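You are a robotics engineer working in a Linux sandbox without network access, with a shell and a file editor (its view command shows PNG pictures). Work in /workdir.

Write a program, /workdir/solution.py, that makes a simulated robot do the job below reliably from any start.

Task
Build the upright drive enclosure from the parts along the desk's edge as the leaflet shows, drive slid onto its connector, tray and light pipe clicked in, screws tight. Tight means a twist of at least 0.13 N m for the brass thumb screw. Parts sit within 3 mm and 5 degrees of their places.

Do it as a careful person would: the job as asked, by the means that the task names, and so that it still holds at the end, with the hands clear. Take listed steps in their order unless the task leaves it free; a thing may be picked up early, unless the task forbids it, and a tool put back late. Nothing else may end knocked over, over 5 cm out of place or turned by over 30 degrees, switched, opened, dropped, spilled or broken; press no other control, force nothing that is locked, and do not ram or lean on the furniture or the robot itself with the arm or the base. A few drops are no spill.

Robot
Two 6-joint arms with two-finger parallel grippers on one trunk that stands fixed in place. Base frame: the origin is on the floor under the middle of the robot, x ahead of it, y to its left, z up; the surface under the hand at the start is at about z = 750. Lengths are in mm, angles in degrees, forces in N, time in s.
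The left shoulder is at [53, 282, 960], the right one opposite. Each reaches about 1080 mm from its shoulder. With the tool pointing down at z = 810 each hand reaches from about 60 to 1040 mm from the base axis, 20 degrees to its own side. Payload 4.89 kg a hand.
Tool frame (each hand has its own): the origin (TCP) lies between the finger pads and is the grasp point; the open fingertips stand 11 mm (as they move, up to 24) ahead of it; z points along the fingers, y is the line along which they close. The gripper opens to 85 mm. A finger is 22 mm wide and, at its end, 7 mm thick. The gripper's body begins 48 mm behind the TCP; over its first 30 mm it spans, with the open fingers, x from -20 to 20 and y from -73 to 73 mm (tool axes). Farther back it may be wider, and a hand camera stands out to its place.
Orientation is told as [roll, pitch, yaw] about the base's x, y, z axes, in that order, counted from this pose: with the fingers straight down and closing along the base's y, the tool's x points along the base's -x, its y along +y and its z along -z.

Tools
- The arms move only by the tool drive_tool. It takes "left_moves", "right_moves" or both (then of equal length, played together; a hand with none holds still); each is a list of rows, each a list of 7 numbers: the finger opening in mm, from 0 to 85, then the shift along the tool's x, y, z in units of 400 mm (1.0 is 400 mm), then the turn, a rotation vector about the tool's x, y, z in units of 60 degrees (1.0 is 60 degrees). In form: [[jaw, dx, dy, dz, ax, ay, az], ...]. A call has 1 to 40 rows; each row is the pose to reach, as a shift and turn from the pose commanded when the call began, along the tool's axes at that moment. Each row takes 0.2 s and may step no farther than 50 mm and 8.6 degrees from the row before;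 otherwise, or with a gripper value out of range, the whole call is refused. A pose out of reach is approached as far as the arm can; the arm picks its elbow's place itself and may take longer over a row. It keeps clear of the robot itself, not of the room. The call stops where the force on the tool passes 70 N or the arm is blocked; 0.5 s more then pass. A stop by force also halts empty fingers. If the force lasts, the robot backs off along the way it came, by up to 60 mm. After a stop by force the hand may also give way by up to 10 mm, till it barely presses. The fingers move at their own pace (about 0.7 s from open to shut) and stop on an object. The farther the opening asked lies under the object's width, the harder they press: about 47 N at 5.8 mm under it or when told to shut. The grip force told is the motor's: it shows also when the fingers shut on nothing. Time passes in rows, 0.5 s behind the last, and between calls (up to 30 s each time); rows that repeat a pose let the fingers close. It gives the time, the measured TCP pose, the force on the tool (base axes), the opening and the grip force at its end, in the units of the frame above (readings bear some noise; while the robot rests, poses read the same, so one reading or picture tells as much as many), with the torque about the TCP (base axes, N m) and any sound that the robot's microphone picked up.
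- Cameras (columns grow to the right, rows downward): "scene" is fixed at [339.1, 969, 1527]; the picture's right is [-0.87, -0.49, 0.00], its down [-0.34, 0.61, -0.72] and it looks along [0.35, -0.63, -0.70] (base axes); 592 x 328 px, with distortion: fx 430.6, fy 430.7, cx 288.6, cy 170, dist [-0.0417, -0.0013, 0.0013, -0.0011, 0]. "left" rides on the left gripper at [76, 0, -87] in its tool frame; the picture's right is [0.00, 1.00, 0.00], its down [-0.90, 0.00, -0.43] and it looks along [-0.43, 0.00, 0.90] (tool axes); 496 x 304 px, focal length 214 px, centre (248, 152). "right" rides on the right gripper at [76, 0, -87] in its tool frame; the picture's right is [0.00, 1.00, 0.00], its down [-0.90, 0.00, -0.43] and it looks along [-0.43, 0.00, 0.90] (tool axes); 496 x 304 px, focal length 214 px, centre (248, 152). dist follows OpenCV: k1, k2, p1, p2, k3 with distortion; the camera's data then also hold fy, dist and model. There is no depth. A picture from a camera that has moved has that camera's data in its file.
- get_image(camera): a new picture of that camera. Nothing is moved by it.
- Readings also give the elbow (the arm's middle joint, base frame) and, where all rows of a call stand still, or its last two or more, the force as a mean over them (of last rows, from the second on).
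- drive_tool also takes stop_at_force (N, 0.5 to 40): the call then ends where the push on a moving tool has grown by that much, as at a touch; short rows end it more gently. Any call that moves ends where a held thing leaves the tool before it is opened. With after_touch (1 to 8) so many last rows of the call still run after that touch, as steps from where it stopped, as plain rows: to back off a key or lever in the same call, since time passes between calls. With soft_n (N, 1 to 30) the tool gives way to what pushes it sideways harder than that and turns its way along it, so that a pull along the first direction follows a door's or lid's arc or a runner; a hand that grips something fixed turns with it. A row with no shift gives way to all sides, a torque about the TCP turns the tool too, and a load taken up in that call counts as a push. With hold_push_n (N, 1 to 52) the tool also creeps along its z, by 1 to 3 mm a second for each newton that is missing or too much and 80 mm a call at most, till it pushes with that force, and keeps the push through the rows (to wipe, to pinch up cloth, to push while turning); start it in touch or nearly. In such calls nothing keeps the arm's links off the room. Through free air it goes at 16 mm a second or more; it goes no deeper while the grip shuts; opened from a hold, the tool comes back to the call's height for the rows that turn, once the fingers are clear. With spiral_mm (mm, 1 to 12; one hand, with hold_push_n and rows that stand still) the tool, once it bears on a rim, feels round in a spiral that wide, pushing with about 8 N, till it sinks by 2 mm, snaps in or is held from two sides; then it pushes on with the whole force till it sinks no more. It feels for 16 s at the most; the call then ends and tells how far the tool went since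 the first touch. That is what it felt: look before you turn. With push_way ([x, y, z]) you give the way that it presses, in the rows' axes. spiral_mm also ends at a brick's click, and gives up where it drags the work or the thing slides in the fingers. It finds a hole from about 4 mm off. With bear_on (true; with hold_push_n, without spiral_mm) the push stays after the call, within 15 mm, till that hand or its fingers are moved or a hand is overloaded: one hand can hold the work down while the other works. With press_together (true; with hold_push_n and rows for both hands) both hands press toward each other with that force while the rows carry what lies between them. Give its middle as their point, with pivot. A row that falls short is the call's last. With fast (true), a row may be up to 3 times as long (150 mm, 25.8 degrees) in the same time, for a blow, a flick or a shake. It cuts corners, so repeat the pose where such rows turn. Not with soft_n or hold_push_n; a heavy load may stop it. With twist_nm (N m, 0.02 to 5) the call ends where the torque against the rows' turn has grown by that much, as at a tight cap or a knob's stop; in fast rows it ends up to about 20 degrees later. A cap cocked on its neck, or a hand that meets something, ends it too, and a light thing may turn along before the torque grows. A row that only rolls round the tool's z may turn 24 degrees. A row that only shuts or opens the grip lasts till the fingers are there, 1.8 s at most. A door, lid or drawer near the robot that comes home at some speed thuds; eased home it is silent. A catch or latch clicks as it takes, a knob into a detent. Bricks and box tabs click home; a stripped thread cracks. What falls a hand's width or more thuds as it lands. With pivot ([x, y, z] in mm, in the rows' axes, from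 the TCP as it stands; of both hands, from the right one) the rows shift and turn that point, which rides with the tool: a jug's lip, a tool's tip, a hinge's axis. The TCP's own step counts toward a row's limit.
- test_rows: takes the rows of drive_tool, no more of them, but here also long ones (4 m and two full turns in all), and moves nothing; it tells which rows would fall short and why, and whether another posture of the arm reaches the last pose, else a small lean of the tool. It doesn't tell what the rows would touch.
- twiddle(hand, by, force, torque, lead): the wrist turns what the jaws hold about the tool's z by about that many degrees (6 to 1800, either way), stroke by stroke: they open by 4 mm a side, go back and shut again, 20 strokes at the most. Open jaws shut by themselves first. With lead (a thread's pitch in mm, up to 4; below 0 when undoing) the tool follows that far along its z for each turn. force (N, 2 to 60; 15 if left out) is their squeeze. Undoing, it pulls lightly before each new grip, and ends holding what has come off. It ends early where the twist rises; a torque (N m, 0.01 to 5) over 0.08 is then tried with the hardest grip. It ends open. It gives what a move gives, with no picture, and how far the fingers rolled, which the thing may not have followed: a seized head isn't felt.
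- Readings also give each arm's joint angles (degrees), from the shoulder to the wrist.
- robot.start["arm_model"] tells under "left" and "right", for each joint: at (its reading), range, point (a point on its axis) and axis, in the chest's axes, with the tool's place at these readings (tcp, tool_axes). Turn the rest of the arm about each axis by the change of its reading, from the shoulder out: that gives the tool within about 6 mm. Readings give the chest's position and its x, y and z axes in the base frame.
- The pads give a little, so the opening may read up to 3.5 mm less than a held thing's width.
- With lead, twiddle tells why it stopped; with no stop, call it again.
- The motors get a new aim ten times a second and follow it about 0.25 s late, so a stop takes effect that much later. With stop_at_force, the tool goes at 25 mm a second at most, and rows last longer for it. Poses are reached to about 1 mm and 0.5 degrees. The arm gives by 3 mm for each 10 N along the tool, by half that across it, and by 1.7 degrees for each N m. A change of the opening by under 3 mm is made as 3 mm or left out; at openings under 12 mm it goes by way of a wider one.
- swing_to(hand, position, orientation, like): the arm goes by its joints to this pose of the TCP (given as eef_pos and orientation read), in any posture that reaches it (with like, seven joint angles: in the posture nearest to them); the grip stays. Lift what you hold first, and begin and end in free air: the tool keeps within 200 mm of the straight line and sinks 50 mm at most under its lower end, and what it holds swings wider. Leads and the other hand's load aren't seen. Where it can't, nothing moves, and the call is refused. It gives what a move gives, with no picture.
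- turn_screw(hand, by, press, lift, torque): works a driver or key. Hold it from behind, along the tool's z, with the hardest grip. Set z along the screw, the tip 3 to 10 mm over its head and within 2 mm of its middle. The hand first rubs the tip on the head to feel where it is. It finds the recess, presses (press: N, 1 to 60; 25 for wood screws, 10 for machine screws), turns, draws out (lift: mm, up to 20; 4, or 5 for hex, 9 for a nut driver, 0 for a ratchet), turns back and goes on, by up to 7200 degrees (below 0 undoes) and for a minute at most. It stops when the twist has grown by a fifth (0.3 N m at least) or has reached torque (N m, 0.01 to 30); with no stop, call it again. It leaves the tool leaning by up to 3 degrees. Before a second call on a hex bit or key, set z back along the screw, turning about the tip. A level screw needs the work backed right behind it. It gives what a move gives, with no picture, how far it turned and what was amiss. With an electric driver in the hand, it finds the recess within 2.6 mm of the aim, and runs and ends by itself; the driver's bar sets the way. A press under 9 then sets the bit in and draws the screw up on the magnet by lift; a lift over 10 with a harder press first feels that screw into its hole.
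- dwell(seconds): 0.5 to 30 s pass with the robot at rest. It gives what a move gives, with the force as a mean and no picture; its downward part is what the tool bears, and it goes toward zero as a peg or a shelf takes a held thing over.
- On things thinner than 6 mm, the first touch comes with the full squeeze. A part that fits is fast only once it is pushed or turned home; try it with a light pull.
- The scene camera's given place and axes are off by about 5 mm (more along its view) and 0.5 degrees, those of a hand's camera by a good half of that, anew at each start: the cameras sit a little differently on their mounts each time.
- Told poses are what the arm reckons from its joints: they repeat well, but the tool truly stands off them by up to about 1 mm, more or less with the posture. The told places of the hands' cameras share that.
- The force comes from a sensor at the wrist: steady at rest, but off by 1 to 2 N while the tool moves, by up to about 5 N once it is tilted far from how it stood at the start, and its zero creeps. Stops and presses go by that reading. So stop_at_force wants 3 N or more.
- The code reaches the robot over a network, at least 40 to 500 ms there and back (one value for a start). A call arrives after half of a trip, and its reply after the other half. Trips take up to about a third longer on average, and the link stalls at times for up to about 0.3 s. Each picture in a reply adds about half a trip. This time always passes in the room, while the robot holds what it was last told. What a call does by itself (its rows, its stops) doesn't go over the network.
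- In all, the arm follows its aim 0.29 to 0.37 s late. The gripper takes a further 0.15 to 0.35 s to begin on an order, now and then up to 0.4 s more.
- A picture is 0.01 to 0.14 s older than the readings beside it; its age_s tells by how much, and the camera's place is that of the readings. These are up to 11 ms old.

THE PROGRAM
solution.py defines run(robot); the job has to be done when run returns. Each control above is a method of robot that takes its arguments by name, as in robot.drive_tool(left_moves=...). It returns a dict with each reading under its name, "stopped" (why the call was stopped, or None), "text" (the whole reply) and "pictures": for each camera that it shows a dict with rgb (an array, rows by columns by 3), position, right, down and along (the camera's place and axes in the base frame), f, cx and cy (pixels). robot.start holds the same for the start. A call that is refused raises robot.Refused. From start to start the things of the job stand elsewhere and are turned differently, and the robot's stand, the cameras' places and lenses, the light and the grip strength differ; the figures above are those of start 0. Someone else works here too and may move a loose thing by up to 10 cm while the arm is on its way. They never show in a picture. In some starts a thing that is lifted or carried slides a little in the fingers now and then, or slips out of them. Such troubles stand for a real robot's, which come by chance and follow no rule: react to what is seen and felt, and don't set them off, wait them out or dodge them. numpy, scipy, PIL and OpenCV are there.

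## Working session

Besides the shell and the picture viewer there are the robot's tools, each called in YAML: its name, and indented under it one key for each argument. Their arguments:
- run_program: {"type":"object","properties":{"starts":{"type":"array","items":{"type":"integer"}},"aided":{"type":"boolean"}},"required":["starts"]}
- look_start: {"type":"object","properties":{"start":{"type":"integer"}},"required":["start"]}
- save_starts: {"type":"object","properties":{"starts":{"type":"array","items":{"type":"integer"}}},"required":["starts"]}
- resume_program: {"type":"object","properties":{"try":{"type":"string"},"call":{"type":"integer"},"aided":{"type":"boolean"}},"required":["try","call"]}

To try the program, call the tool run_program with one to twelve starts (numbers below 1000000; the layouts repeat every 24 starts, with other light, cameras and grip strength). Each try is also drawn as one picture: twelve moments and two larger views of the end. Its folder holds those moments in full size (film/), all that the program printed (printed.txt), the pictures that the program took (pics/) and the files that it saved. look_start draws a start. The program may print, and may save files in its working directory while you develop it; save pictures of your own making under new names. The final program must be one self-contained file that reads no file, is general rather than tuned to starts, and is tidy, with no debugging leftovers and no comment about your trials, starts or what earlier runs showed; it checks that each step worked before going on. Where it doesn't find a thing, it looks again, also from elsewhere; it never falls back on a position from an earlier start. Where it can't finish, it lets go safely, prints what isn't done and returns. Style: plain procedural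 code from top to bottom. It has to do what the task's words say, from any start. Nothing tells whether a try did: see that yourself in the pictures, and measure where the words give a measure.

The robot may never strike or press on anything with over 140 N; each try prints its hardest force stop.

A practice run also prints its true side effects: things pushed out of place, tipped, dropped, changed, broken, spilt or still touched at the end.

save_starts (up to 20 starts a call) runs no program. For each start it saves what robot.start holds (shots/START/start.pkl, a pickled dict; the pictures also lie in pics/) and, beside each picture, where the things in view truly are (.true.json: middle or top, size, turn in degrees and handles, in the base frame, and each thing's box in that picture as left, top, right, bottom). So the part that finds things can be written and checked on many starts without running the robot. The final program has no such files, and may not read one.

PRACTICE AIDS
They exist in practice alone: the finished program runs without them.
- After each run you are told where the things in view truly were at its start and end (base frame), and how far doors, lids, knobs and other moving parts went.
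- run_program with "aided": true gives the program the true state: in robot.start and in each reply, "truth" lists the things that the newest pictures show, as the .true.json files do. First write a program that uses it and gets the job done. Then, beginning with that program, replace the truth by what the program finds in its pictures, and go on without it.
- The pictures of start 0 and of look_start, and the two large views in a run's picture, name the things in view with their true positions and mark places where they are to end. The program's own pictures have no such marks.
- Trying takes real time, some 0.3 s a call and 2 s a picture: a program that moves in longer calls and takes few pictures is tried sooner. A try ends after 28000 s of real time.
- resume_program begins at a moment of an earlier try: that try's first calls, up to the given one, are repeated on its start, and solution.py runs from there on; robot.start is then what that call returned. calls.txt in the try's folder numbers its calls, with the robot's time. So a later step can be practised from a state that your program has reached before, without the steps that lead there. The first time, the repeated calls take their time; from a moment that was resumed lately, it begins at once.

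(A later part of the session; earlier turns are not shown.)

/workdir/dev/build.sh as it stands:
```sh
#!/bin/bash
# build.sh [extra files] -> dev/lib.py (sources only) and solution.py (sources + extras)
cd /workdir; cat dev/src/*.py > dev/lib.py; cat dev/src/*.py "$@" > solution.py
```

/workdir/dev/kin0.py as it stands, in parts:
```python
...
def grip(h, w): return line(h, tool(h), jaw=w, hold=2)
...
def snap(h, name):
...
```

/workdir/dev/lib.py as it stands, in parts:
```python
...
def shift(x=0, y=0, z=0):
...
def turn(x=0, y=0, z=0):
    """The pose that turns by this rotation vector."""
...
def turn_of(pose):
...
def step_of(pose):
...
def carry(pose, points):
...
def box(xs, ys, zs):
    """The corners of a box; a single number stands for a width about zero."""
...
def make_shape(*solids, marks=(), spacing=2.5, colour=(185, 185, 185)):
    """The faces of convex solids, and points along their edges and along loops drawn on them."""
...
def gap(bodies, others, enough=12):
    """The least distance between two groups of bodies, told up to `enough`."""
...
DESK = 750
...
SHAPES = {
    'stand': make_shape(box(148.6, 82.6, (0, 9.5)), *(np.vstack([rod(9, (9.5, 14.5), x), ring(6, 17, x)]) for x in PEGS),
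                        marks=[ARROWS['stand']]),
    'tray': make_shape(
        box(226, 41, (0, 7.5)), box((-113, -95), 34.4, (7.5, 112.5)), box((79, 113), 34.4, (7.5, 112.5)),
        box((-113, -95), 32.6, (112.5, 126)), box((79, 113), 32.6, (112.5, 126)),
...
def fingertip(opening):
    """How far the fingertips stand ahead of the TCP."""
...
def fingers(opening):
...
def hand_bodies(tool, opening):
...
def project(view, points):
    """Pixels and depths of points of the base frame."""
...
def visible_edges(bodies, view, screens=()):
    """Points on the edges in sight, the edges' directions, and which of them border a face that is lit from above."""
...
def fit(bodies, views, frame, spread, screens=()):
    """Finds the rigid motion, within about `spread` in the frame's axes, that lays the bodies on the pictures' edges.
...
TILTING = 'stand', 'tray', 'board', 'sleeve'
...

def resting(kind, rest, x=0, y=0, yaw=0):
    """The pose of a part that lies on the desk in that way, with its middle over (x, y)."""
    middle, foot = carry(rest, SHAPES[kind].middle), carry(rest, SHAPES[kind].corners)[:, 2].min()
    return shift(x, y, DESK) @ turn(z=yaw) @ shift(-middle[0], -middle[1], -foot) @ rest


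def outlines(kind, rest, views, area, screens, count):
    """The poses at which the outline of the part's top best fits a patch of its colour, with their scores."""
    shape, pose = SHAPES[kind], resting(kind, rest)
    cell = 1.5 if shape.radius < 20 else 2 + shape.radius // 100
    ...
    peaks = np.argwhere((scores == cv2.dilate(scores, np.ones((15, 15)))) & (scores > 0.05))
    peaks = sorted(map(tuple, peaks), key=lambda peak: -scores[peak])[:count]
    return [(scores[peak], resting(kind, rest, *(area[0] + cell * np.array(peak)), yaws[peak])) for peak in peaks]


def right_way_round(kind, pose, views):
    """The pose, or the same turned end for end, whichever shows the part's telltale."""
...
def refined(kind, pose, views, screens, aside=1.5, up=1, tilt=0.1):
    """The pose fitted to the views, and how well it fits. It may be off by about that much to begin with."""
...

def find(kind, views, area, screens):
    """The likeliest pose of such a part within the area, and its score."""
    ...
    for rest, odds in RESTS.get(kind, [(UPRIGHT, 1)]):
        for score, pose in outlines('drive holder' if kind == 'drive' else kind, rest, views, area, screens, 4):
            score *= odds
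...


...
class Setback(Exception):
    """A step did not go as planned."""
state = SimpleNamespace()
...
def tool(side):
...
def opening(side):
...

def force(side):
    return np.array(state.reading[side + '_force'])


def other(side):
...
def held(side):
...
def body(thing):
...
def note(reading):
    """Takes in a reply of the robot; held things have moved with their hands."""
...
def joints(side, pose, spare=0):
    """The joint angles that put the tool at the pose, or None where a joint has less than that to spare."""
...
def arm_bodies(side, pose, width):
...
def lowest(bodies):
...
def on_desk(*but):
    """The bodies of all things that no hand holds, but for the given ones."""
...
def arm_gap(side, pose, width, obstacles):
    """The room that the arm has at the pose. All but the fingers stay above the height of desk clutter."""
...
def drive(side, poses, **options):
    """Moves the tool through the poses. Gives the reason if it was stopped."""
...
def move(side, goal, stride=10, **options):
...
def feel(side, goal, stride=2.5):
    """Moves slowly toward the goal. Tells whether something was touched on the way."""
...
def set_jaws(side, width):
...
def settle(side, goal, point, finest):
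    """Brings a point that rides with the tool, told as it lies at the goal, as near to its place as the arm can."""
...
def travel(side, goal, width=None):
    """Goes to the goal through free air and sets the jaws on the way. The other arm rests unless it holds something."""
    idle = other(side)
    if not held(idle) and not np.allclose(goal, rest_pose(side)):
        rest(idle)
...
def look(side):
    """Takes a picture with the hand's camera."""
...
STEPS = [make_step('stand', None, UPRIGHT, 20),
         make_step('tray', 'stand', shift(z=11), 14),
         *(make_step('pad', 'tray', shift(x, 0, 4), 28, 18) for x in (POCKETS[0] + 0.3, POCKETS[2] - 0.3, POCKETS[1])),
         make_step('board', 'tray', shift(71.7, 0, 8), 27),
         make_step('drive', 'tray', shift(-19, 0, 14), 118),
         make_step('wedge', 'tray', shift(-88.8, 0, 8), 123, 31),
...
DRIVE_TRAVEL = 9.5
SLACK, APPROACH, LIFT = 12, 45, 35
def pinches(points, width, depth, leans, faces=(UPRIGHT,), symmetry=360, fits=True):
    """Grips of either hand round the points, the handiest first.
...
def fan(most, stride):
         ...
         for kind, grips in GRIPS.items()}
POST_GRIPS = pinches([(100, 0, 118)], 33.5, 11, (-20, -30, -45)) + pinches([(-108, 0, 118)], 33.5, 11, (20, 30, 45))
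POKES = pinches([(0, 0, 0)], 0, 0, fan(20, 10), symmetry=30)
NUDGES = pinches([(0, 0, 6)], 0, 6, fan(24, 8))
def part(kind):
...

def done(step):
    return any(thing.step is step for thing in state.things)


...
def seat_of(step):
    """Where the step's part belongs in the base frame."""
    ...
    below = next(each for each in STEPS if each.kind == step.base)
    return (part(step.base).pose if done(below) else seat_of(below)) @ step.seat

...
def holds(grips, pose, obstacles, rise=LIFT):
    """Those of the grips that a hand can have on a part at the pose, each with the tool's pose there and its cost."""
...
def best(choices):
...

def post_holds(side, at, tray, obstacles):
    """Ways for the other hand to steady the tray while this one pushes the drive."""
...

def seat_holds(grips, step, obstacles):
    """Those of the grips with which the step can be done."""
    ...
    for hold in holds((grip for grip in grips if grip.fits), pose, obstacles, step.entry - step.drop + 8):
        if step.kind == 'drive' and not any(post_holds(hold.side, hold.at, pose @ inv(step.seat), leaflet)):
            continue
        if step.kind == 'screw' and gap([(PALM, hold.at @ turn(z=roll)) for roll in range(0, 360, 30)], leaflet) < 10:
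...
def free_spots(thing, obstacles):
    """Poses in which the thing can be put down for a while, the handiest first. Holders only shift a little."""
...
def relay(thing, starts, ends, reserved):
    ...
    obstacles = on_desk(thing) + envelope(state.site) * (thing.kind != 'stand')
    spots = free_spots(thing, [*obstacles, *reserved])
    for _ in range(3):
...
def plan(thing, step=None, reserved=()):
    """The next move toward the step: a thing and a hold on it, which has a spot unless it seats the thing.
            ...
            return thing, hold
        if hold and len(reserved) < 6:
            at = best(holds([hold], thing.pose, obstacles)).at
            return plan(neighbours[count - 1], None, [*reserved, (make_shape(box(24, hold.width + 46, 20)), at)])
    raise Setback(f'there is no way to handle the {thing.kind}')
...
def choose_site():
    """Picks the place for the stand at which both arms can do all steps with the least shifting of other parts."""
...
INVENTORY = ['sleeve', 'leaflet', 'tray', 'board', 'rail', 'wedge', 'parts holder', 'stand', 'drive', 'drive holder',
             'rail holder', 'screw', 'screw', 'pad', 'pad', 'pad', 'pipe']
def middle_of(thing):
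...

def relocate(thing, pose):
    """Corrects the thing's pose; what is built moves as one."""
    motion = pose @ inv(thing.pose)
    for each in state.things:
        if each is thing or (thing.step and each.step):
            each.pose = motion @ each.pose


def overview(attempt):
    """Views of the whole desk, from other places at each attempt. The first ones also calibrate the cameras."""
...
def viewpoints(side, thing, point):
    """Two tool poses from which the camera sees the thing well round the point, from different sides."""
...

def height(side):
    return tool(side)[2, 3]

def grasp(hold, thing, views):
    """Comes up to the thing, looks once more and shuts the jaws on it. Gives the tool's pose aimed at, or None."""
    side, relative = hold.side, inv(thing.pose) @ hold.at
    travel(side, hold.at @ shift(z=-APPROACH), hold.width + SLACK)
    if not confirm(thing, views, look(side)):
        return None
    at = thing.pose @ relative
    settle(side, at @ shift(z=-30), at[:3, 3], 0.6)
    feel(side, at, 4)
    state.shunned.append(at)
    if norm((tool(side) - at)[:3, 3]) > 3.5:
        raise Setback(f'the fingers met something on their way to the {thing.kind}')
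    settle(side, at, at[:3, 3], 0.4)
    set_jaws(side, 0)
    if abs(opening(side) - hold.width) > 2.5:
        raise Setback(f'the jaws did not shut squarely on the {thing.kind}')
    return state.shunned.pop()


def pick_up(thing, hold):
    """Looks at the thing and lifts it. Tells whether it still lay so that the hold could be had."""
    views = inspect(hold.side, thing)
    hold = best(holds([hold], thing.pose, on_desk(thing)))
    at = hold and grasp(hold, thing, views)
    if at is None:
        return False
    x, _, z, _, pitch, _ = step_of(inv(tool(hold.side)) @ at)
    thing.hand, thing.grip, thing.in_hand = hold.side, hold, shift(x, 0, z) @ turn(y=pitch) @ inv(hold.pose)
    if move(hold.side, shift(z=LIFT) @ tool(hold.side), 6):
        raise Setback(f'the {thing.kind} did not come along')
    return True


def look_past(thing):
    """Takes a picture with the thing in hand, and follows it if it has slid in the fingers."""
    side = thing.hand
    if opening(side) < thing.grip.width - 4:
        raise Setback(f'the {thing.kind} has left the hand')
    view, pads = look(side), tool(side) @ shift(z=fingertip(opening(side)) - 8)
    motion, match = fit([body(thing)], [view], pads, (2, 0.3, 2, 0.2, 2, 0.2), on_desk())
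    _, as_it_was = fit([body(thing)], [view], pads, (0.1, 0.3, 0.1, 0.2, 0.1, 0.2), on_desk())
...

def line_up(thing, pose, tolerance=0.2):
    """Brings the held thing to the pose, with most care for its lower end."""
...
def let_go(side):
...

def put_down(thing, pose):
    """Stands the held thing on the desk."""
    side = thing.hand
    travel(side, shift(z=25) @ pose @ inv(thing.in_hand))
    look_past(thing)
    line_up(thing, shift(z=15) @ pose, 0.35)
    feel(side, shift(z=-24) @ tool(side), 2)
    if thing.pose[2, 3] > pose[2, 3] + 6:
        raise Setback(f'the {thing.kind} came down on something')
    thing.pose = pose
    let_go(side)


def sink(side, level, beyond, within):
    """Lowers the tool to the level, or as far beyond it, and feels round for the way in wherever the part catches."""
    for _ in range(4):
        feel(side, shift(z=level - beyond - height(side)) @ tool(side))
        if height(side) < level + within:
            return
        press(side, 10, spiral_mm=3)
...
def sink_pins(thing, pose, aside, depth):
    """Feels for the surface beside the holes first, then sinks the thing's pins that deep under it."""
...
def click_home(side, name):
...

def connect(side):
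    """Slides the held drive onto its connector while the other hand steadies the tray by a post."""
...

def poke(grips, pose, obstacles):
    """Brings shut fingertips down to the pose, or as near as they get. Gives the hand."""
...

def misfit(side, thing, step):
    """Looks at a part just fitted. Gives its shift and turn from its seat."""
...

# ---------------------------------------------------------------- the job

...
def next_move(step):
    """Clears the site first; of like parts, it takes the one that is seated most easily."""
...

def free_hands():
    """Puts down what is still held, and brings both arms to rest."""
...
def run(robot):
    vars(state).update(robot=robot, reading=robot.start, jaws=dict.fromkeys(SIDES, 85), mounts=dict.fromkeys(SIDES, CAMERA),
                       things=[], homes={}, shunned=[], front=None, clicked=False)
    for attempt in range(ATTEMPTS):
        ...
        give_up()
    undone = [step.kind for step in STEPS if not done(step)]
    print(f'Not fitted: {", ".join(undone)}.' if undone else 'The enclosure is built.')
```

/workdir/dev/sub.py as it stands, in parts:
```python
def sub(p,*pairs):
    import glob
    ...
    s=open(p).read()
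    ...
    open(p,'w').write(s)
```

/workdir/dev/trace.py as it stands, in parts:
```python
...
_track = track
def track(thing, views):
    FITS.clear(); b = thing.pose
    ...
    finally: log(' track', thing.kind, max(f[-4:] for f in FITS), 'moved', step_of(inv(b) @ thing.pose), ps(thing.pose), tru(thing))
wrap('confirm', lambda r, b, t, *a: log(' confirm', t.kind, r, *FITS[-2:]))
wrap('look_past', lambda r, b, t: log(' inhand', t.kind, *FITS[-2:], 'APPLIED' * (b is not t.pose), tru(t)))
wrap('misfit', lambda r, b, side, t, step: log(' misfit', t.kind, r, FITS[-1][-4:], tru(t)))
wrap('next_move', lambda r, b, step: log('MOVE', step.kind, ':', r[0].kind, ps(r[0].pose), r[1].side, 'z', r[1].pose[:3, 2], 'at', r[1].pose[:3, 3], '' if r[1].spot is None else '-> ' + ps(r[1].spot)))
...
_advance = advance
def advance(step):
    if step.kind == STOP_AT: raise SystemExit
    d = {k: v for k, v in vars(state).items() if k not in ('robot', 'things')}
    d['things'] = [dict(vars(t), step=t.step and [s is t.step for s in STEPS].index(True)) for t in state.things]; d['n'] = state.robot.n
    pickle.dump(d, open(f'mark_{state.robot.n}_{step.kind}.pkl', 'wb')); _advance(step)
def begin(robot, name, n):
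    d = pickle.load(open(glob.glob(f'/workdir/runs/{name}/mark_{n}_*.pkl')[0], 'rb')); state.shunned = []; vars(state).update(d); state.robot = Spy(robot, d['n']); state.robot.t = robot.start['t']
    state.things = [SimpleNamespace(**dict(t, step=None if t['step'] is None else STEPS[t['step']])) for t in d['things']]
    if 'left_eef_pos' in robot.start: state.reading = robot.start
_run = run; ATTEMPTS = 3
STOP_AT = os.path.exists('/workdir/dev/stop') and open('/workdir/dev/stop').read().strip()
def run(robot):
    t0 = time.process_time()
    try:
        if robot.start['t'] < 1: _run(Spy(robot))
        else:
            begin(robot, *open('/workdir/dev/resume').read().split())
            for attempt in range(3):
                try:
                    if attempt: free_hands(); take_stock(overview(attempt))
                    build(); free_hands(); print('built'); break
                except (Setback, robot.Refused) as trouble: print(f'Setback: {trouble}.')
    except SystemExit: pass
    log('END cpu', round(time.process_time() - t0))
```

```bash
cd /workdir
cat > /tmp/e.py <<'E'
from sub import sub
def between(f,a,b,new):
    import glob
    p=glob.glob(f'/workdir/dev/src/{f}*')[0]; s=open(p).read(); i=s.index(a); j=s.index(b,i) if b else len(s)
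    open(p,'w').write(s[:i]+new+s[j:])
import inspect as I
open('/workdir/dev/sub.py','a').write(I.getsource(between))
sub('40', '''def resting(kind, rest, x=0, y=0, yaw=0):
    """The pose of a part that lies on the desk in that way, with its middle over (x, y)."""''', '''def resting(kind, rest, x=0, y=0, yaw=0, floor=DESK):
    """The pose of a part that lies in that way, with its middle over (x, y)."""''', "return shift(x, y, DESK) @ turn(z=yaw) @ shift(-middle", "return shift(x, y, floor) @ turn(z=yaw) @ shift(-middle",
"def outlines(kind, rest, views, area, screens, count):", "def outlines(kind, rest, views, area, screens, floor):", "shape, pose = SHAPES[kind], resting(kind, rest)", "shape, pose = SHAPES[kind], resting(kind, rest, floor=floor)",
"[:count]", "[:4]", "yaws[peak])) for", "yaws[peak], floor)) for", "def find(kind, views, area, screens):", "def find(kind, views, area, screens, floor=DESK):", "area, screens, 4):", "area, screens, floor):")
sub('50', '''def force(side):
    return np.array(state.reading[side + '_force'])
''', '''def gripping(side):
    return state.jaws[side] == 0 and opening(side) > 4
''', "if not held(idle) and not np.allclose", "if not gripping(idle) and not np.allclose")
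sub('60', '''POST_GRIPS = pinches([(100, 0, 118)], 33.5, 11, (-20, -30, -45)) + pinches([(-108, 0, 118)], 33.5, 11, (20, 30, 45))''',
'''PUSH_GRIPS = pinches([(-48, 0, 84)], 26, 16, fan(10, 10))
POST_GRIPS = pinches([(100, 0, 118)], 33.5, 11, (0, -10, -20, -30, -45))''',
'''def done(step):
    return any(thing.step is step for thing in state.things)
''', '''def placed(step):
    return next((thing for thing in state.things if thing.step is step), None)


def joined(thing):
    """The things that move as one with this thing."""
    return [each for each in state.things if each is thing or (thing.step and each.step)]
''', "if done(below) else", "if placed(below) else",
"not any(post_holds(hold.side, hold.at, pose @ inv(step.seat), leaflet)):\n            continue", "not any(push_holds(pose, pose @ inv(step.seat), leaflet)):\n            return",
"    spots = free_spots(thing, [*obstacles, *reserved])", "    spots = [spot for spot in free_spots(thing, obstacles) if gap([(SHAPES[thing.kind], spot.pose)], reserved) > 10]",
'''        if hold and len(reserved) < 6:
            at = best(holds([hold], thing.pose, obstacles)).at
            return plan(neighbours[count - 1], None, [*reserved, (make_shape(box(24, hold.width + 46, 20)), at)])''',
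'''        if hold and len(reserved) < 40:
            hands = [hand_bodies(at @ shift(z=-back), hold.width + SLACK)
                     for at in (hold.at, best(holds([hold], thing.pose, obstacles)).at) for back in (0, APPROACH)]
            return plan(neighbours[count - 1], None, sum(hands, list(reserved)))''')
between('60', 'def post_holds', 'def seat_holds', '''def push_holds(drive_pose, tray_pose, obstacles):
    """Pairs of holds with which one hand pushes the drive while the other steadies the tray."""
    for pusher in holds(PUSH_GRIPS, drive_pose, obstacles, 0):
        arm = arm_bodies(pusher.side, shift(*DRIVE_TRAVEL * tray_pose[:3, 0]) @ pusher.at, 40)
        for helper in holds([grip for grip in POST_GRIPS if grip.side != pusher.side], tray_pose, obstacles + arm, 0):
            if arm_gap(helper.side, helper.at, 45, arm) > 11:
                yield SimpleNamespace(pusher=pusher, helper=helper, cost=pusher.cost + helper.cost)


''')
between('70', 'def relocate', 'def overview', '''def relocate(thing, pose):
    motion = pose @ inv(thing.pose)
    for each in joined(thing):
        each.pose = motion @ each.pose


''')
between('70', 'def track', None, '''def displacement(bodies, views, frame, spread, screens):
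    """Like `fit`, but a large motion is believed only if it fits clearly better than a small one."""
    near, far = (fit(bodies, views, frame, limit, screens) for limit in (np.minimum(spread, 0.4), spread))
    return far if far[1] > near[1] + 0.08 else near


def refit(thing, guess, views):
    """The thing's pose near the guess, fitted together with all that is joined to it, and how well it fits."""
    shape, group = SHAPES[thing.kind], joined(thing)
    tilt = 0.1 + (thing.kind in TILTING and not thing.step)
    motion, match = displacement([(SHAPES[each.kind], guess @ inv(thing.pose) @ each.pose) for each in group], views,
                                 shift(*carry(guess, shape.middle)), (3, 3, 1, tilt, tilt, 1 + 100 / shape.radius),
                                 on_desk(*group))
    return motion @ guess, match


def track(thing, views):
    """Finds the thing again in close views. It may have been moved; a loose one also turned or tipped over."""
    kind, middle, marker = thing.kind, middle_of(thing), max(joined(thing), key=lambda each: SHAPES[each.kind].bulk)
    guesses = [thing.pose]
    if not thing.step and SHAPES[kind].radius < 70:
        guesses += [shift(*middle) @ turn(z=yaw) @ shift(*-middle) @ thing.pose for yaw in range(45, 360, 45)]
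    fits = [refit(thing, guess, views) for guess in guesses]
    if not thing.step or fits[0][1] < 0.45:
        found, _ = find(marker.kind, views, (middle[:2] - 110, middle[:2] + 110), on_desk(*joined(thing)),
                        marker.pose[2, 3] if thing.step else DESK)
        fits += [] if found is None else [refit(thing, found @ inv(marker.pose) @ thing.pose, views)]
    pose, match = max(fits, key=lambda result: result[1] + 0.06 * (result is fits[0]))
    thing.missed = match < 0.35
    if thing.missed:
        raise Setback(f'the {kind} is not where it was')
    relocate(thing, pose if thing.step else right_way_round(kind, pose, views))
    polish(thing, views)


def polish(thing, views):
    relocate(thing, refined(thing.kind, thing.pose, views, on_desk(thing), 0.5, 0.5)[0])


def top_of(thing):
    return np.r_[middle_of(thing)[:2], carry(thing.pose, SHAPES[thing.kind].corners)[:, 2].max()]


def inspect(side, thing, point=None, subject=None):
    """Looks closely at the thing, at a point in its frame or at a subject on it, and corrects its pose."""
    subject = subject or thing
    for _ in range(3):
        before, views = middle_of(thing), []
        for at in viewpoints(side, subject, top_of(subject) if point is None else carry(thing.pose, point)):
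            travel(side, at, 85)
            views.append(look(side))
        track(thing, views)
        if norm(middle_of(thing) - before) < 10:
            return views
    raise Setback(f'the {thing.kind} does not keep still')


def confirm(thing, views, latest):
    """Checks in the latest view that the thing has stayed in its place, and corrects its pose from all views."""
    if len(visible_edges([body(thing)], latest, on_desk(thing))[0]) > 20:
        pose, match = refit(thing, thing.pose, [latest])
        if match < 0.25 or norm((pose - thing.pose)[:3, 3]) > 3.5:
            return False
    polish(thing, [*views, latest])
    return True


''')
sub('70', "max(joined(thing), key=lambda each: SHAPES[each.kind].bulk)", "min(joined(thing), key=lambda each: INVENTORY.index(each.kind))")
between('80', 'def grasp', 'def line_up', '''def grasp(hold, thing, views):
    """Comes up to the thing, looks once more and shuts the jaws on it. Gives the tool's pose aimed at, or None."""
    side, relative = hold.side, inv(thing.pose) @ hold.at
    travel(side, hold.at @ shift(z=-APPROACH), hold.width + SLACK)
    if not confirm(thing, views, look(side)):
        return None
    at = thing.pose @ relative
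    state.shunned.append(at)
    settle(side, at @ shift(z=-30), at[:3, 3], 0.6)
    feel(side, at, 4)
    if norm((tool(side) - at)[:3, 3]) > 3.5:
        raise Setback(f'the fingers met something on their way to the {thing.kind}')
    settle(side, at, at[:3, 3], 0.45)
    set_jaws(side, 0)
    if abs(opening(side) - hold.width) > 2.5:
        raise Setback(f'the jaws did not shut squarely on the {thing.kind}')
    return state.shunned.pop()


def pick_up(thing, hold):
    """Looks at the thing and lifts it. Tells whether it still lay so that the hold could be had."""
    side, views = hold.side, inspect(hold.side, thing)
    hold = best(holds([hold], thing.pose, on_desk(thing)))
    at = hold and grasp(hold, thing, views)
    if at is None:
        return False
    x, _, z, _, pitch, _ = step_of(inv(tool(side)) @ at)
    thing.hand, thing.grip, thing.in_hand = side, hold, shift(x, 0, z) @ turn(y=pitch) @ inv(hold.pose)
    if move(side, shift(z=LIFT) @ tool(side), 5, stop_at_force=16):
        if gripping(side):
            move(side, at, 3)
            let_go(side)
        raise Setback(f'the {thing.kind} did not come along')
    return True


def check_grip(thing):
    if opening(thing.hand) < thing.grip.width - 4:
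        raise Setback(f'the {thing.kind} has left the hand')


def look_past(thing):
    """Takes a picture with the thing in hand, and follows it if it has slid in the fingers."""
    check_grip(thing)
    side = thing.hand
    view, pads = look(side), tool(side) @ shift(z=fingertip(opening(side)) - 8)
    motion, _ = displacement([body(thing)], [view], pads, (2, 0.2, 2, 0.2, 2, 0.2), on_desk())
    edges = visible_edges([body(thing)], view, on_desk())[0]
    if abs(project(view, carry(motion, edges))[0] - project(view, edges)[0]).max(initial=0) > 2.5:
        thing.pose = motion @ thing.pose
        thing.in_hand = inv(tool(side)) @ thing.pose
    view.hand.append(body(thing))
    return view


''')
between('80', 'def put_down', 'def sink(', '''def put_down(thing, pose):
    """Stands the held thing on the desk."""
    side = thing.hand
    for _ in range(2):
        travel(side, shift(z=25) @ pose @ inv(thing.in_hand))
        look_past(thing)
        line_up(thing, shift(z=15) @ pose, 0.5)
        if feel(side, shift(z=-26) @ tool(side), 2) and thing.pose[2, 3] < pose[2, 3] + 6:
            check_grip(thing)
            thing.pose = pose
            return let_go(side)
    raise Setback(f'the {thing.kind} does not come down on the desk')


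''')
sub('80', '''    for _ in range(4):
        feel(side, shift(z=level - beyond - height(side)) @ tool(side))
''', '''    for _ in range(4):
        feel(side, shift(z=level - beyond - height(side)) @ tool(side))
        check_grip(held(side))
''')
between('80', 'def connect', 'def poke', '''def connect(thing):
    """Slides the drive onto its connector while the other hand steadies the tray by its thick post.

    The connector sits low, so the push comes from the drive's rear and slopes down: that keeps the drive level.
    """
    tray = part('tray')
    pair = best(push_holds(thing.pose, tray.pose, on_desk(thing, tray)))
    if not pair or grasp(pair.helper, tray, []) is None or grasp(pair.pusher, thing, []) is None:
        raise Setback('the hands get no hold to push the drive')
    side, level, anchor = pair.pusher.side, tool(pair.pusher.side), tool(pair.helper.side)
    along, sloping = tray.pose[:3, 0], (tray.pose @ turn(y=15))[:3, 0]
    for push in 8, 8, 12, 17, 22, 27, 33, 39, 45, 52, 52:
        pitch = turn_of(inv(tool(side)) @ level)[1]
        press(side, push, sloping if push > 8 else along, [tool(side) @ turn(y=pitch * min(1, row / 4)) for row in range(1, 11)])
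        if state.clicked:
            break
    for _ in range(2):
        press(side, 1, sloping)
    thing.pose = seat_of(thing.step) @ shift(DRIVE_TRAVEL)
    relocate(tray, shift(*(tool(pair.helper.side) - anchor)[:2, 3]) @ tray.pose)
    let_go(side)
    let_go(pair.helper.side)
    if not state.clicked:
        raise Setback('the drive does not go onto its connector')


def tighten(side):
    """Starts the thread of the gripped screw without letting go, then turns it down stroke by stroke."""
    rolls = (tool(side) @ turn(z=angle) for angle in range(20, 181, 20))
    press(side, 5, poses=list(itertools.takewhile(lambda pose: joints(side, pose, 5) is not None, rolls)), twist_nm=0.5)
    for _ in range(5):
        reason = note(state.robot.twiddle(hand=side, by=1800, torque=0.2, lead=0.8))['stopped']
        if reason:
            break
    let_go(side)
    if 'rose to the torque' not in (reason or ''):
        raise Setback('the screw does not run down and tighten')


''')
between('80', 'def misfit', '# ---------------------------------------------------------------- the job', '''def misfit(thing):
    """Looks at a part that has been placed. Gives the shift and turn of its top from where it should be."""
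    base, shape = part(thing.step.base), SHAPES[thing.kind]
    views = inspect(thing.grip.side, base, subject=thing)
    frame, tilt, fits = shift(*top_of(thing) - base.pose[:3, 3]) @ base.pose, 100 / shape.radius, []
    for x, z in [(x, 0) for x in fan(18, 6)] if thing.kind == 'pad' else [(0, z) for z in range(0, 31, 5)]:
        guess = frame @ shift(x, 0, z) @ inv(frame)
        motion, match = displacement([(shape, guess @ thing.pose)], views, guess @ frame, (1.5, 0.4, 1.5, tilt, tilt, 1),
                                     on_desk(thing))
        fits.append((match - 0.08 * bool(x or z), motion @ guess))
    match, motion = max(fits, key=lambda result: result[0])
    error = step_of(inv(frame) @ motion @ frame)
    thing.missed = match < 0.3
    if thing.missed or (abs(error[:3]) > LEEWAYS.get(thing.kind, (4, 4, 2.5))).any():
        thing.pose, thing.step = motion @ thing.pose, None
        raise Setback(f'the {thing.kind} is not in its seat')
    return error


def level_pad(pad):
    """Feels whether the pad is down in its pocket. From the rim it is rubbed round under the fingertips till it drops."""
    angles = np.linspace(0, 4 * np.pi, 39)
    for reach in 5, 6, 8, 10:
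        error = misfit(pad)
        seat = seat_of(pad.step)
        side = poke(NUDGES, seat @ shift(error[0], 0, 10), on_desk(pad))
        press(side, 4)
        proud = lowest(hand_bodies(tool(side), 0)) - top_of(pad)[2]
        level = max(proud, error[2] - 0.6) < 0.25 * (reach - 4) and norm(error[3:5]) < reach - 1
        if not level:
            path = np.minimum(1, angles / 7) * [reach * np.cos(angles) - error[0], 3.5 * np.sin(angles), 0 * angles]
            drive(side, [shift(*seat[:3, :3] @ point) @ tool(side) for point in [*path.T, (-error[0], 0, 0)]])
        move(side, shift(z=LIFT) @ tool(side))
        if level:
            return
    raise Setback('the pad does not drop into its pocket')


def finish(thing):
    """Checks that a part which has been placed sits right, and makes it fast."""
    if thing.kind == 'pad':
        return level_pad(thing)
    error = misfit(thing)
    if thing.kind == 'drive':
        connect(thing)
    elif thing.kind == 'screw':
        hold = best(holds([thing.grip], shift(z=error[2]) @ thing.pose, on_desk(thing)))
        if not hold or grasp(hold, part('sleeve'), []) is None:
            raise Setback('the hand gets no hold on the screw')
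        tighten(hold.side)
    elif thing.kind == 'pipe':
        side = poke(POKES, seat_of(thing.step) @ shift(z=11), on_desk(thing))
        click_home(side, thing.kind)
        move(side, shift(z=LIFT) @ tool(side))


def fit_in(thing, step, spin, views):
    """Puts the held thing in its seat, spun about its axis as given. Tells whether it is fast already."""
    side, kind = thing.hand, thing.kind

    def over(rise, along=0):
        return seat_of(step) @ shift(along, 0, rise) @ spin

    travel(side, over(step.entry + 6, -5 * (kind == 'board')) @ inv(thing.in_hand))
    if not confirm(part(step.base), views, look_past(thing)):
        raise Setback(f'the {step.base} has moved')
    state.clicked = False
    if kind in ('rail', 'screw'):
        sink_pins(thing, over(step.entry), -8 * np.sign(step.seat[0, 3]) * seat_of(step)[:3, 0], 4 if kind == 'rail' else 5.5)
    else:
        line_up(thing, over(step.entry))
        sink(side, height(side) - step.entry + step.drop, 0 if step.drop else 5, 6 if kind == 'tray' else 3)
    if kind == 'tray':
        click_home(side, kind)
    elif kind == 'pad':
        line_up(thing, over(max(step.drop, thing.pose[2, 3] - seat_of(step)[2, 3] + 0.5)))
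    thing.hand, thing.pose, thing.step = None, over(0), step
    (tighten if kind == 'screw' else let_go)(side)
    return kind in ('tray', 'screw')


''')
between('80', 'def advance', 'def free_hands', '''def advance(step):
    """Makes one move toward getting the step done, and tells whether it is done."""
    state.spare = 3
    if placed(step):
        finish(placed(step))
        return True
    state.spare = 6
    thing, hold = next_move(step)
    state.spare = 3
    if hold.spot is not None:
        if pick_up(thing, hold):
            put_down(thing, hold.at @ inv(hold.pose))
        return False
    if step.base:
        views = inspect(hold.side, part(step.base), step.seat[:3, 3])
        hold = best(seat_holds([hold], step, on_desk(thing)))
        return hold and pick_up(thing, hold) and fit_in(
            thing, step, inv(seat_of(step)) @ shift(z=-step.drop) @ hold.at @ inv(hold.pose), views)
    if norm(step_of(inv(state.site) @ thing.pose)) > 4 and pick_up(thing, hold):
        put_down(thing, state.site)
    inspect(hold.side, thing)
    thing.step = step if norm(step_of(inv(state.site) @ thing.pose)) < 4 else None
    return thing.step


def build():
    if state.finished < 2:
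        part('stand').step, state.finished, state.spare = None, 0, 11
        choose_site()
    for step in STEPS[state.finished:]:
        if not any(advance(step) for _ in range(12)):
            raise Setback(f'the {step.kind} gets no nearer to its seat')
        state.finished += 1


''')
sub('80', "clicked=False)", "clicked=False, finished=0)", "[step.kind for step in STEPS if not done(step)]", "ORDER[state.finished:]",
"def height(side):", '''# How far a part that has just been placed may be seen from its seat, along x, y and z.
LEEWAYS = {'pad': (25, 6, 7), 'drive': (12, 4, 2.5), 'screw': (4, 4, 8), 'pipe': (4, 4, 8)}


def height(side):''')
sub('/workdir/dev/trace.py', "wrap('misfit', lambda r, b, side, t, step: log(' misfit', t.kind, r, FITS[-1][-4:], tru(t)))",
'''_misfit = misfit
def misfit(t):
    r = None
    try: r = _misfit(t); return r
    finally: log(' misfit', t.kind, r, [f[-3:] for f in FITS[-14:]][6 * (t.kind == 'pad'):][:2], max(FITS[-14:], key=lambda f: f[-4:]), tru(t))
def force(s): return np.array(state.reading[s + '_force'])''', "'wb')); _advance(step)", "'wb')); return _advance(step)", "log(' confirm', t.kind, r, *FITS[-2:])", "log(' confirm', t.kind, r, *FITS[-2 - r:])")
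E
dev/py /tmp/e.py; cat > dev/x.py <<'E'

def rel():
    T = {t['name']: t for t in state.robot.get_image(camera='scene')['truth'] if 'size' in t}
    t = T['upright tray']; R = turn(z=t['yaw'])[:3, :3]
    return ' | '.join('%s %s y%d t%d z%s' % (n[-5:], (np.subtract(u['centre'], t['centre']) @ R if u is not t else u['centre']), u['yaw'], u['tilt'], u['foot_top_z']) for n in ('upright tray', 'archive drive') if (u := T.get(n)))
_press = press
def press(s, n, *a, **k):
    _press(s, n, *a, **k); R = part('tray').pose[:3, :3]
    try: print(n, force(s) @ R, (np.array(state.reading[s + '_torque']) @ R), force(other(s)) @ R, state.clicked, rel())
    except KeyError: print(n, force(s) @ R, (np.array(state.reading[s + '_torque']) @ R), state.clicked)
def run(robot):
    begin(robot, '032_start4', 334); state.clicked = False; state.spare = 3
    d = part('drive'); d.step = STEPS[6]; d.pose = seat_of(d.step); d.grip = SimpleNamespace(side='left')
    let_go('right'); let_go('left'); finish(d); print(rel())
E
dev/build.sh dev/trace.py dev/x.py
```

```text
(no output)
```

resume_program:
  try: "032_start4"
  call: 374
  aided: true

```text
start 4: the program ran to its end; ended at 1029 s after 47 calls; force stops 0; side effects: none; picture: runs/034_start4/film.png
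truly, at the start (base frame, mm): enclosure stand middle [845.0, 48.0, 760.0], turned -14.0 degrees; damper pad middle [640.0, 108.0, 755.0], turned 113.0 degrees; damper pad middle [594.0, -61.0, 755.0], turned 51.0 degrees; damper pad middle [826.0, 153.0, 755.0], turned 120.0 degrees; bridge board middle [662.0, -276.0, 802.0], turned 0.0 degrees; locking wedge middle [662.0, -230.0, 806.0], turned -90.0 degrees; drive rail middle [708.0, 69.0, 763.0], turned -75.0 degrees; upright sleeve middle [848.0, 268.0, 812.0], turned 19.0 degrees; upright tray middle [818.0, -210.0, 769.0], turned 27.0 degrees; archive drive middle [648.0, 287.0, 805.0], turned 12.0 degrees; brass thumb screw middle [608.0, -192.0, 761.0], turned -140.0 degrees; brass thumb screw middle [703.0, -368.0, 761.0], turned 151.0 degrees; light pipe middle [739.0, -51.0, 756.0], turned -44.0 degrees; archive drive holder middle [648.0, 287.0, 761.0], turned -78.0 degrees; enclosure parts holder middle [662.0, -185.0, 760.0], turned -90.0 degrees; rail holder middle [709.0, 69.0, 755.0], turned -75.0 degrees
truly, at the end (base frame, mm): enclosure stand middle [792.0, 2.0, 758.0], turned 105.0 degrees; bridge board middle [775.0, 68.0, 816.0], turned -165.0 degrees; locking wedge middle [662.0, -230.0, 806.0], turned -90.0 degrees; drive rail middle [708.0, 69.0, 763.0], turned -75.0 degrees; upright sleeve middle [848.0, 268.0, 812.0], turned 19.0 degrees; upright tray middle [792.0, 2.0, 823.0], turned 105.0 degrees; archive drive middle [794.0, -7.0, 825.0], turned -165.0 degrees; brass thumb screw middle [608.0, -192.0, 761.0], turned -140.0 degrees; light pipe middle [739.0, -51.0, 756.0], turned -44.0 degrees; rail holder middle [709.0, 69.0, 755.0], turned -75.0 degrees; enclosure parts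 holder middle [662.0, -185.0, 760.0], turned -90.0 degrees; archive drive holder middle [648.0, 287.0, 761.0], turned -78.0 degrees; enclosure sleeve middle [1057.0, -113.0, 771.0], turned -88.0 degrees; screwdriver middle [974.0, -249.0, 757.0], turned -153.0 degrees; black enclosure power switch middle [1063.0, 8.0, 770.0], turned to -12.0 degrees (shut -12.0, open 12.0); enclosure tray middle [1053.0, 103.0, 769.0], turned -89.0 degrees
truly, parts that move: black enclosure power switch turns from -12 (shut) to 12 (open) degrees: -12 at the start, -12 to -12 on the way, -12 at the end
360 8 [-5.7  1.1  0.9] [-0.1  0.1  0. ] [1.7 0.2 2.7] False  tray [792.0, 0.0, 823.0] y105 t0 z[760.0, 886.0] | drive [-9.5 -0.6  2. ] y-165 t90 z[774.0, 876.0] 
362 8 [-8.3  0.5  0.7] [-0.1  0.4  0. ] [1.5 0.  3. ] False  tray [792.0, 0.0, 823.0] y105 t0 z[760.0, 886.0] | drive [-9.5 -0.6  2. ] y-165 t90 z[774.0, 876.0] 
364 12 [-11.3   1.2   1. ] [-0.2  0.5  0.1] [ 2.6 -0.4  1.9] False  tray [792.0, 1.0, 823.0] y105 t0 z[760.0, 886.0] | drive [-10.4  -0.3   2. ] y-165 t90 z[774.0, 876.0] 
366 17 [-16.5   1.3   3.1] [-0.1  0.5  0.1] [6.5 0.2 1.6] False  tray [792.0, 2.0, 823.0] y105 t0 z[760.0, 886.0] | drive [-10.4  -0.3   2. ] y-165 t90 z[774.0, 876.0] 
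368 22 [-22.2   2.2   4.9] [0.  0.5 0.2] [9.4 0.7 1.5] False  tray [792.0, 3.0, 823.0] y105 t0 z[760.0, 886.0] | drive [-10.4  -0.3   2. ] y-165 t90 z[774.0, 876.0] 
370 27 [-27.1   3.1   6.1] [-0.1  0.8  0.2] [13.5  0.5  2.6] False  tray [792.0, 4.0, 823.0] y105 t0 z[760.0, 886.0] | drive [-9.5 -0.6  2. ] y-165 t90 z[774.0, 876.0] 
372 33 [-31.6   2.7   8.3] [-0.1  0.8  0.2] [16.9  1.   3.1] True  tray [791.0, 5.0, 823.0] y105 t0 z[760.0, 886.0] | drive [-8.5 -0.8  2. ] y-165 t90 z[774.0, 876.0] 
374 1 [-2.  -1.1  1.5] [-0.1  0.6 -0. ] [11.3  1.3  4.4] True  tray [792.0, 5.0, 824.0] y105 t0 z[760.0, 888.0] | drive [-9.2  0.4  1. ] y-165 t91 z[774.0, 877.0] 
376 1 [-1.2 -0.6 -0. ] [-0.   0.6 -0.1] [10.6  1.4  5.6] True  tray [792.0, 5.0, 824.0] y105 t0 z[760.0, 888.0] | drive [-9.2  0.4  1. ] y-165 t91 z[774.0, 877.0] 
381  tray [792.0, 2.0, 823.0] y105 t0 z[760.0, 886.0] | drive [-9.2  0.4  2. ] y-165 t90 z[774.0, 876.0]
```

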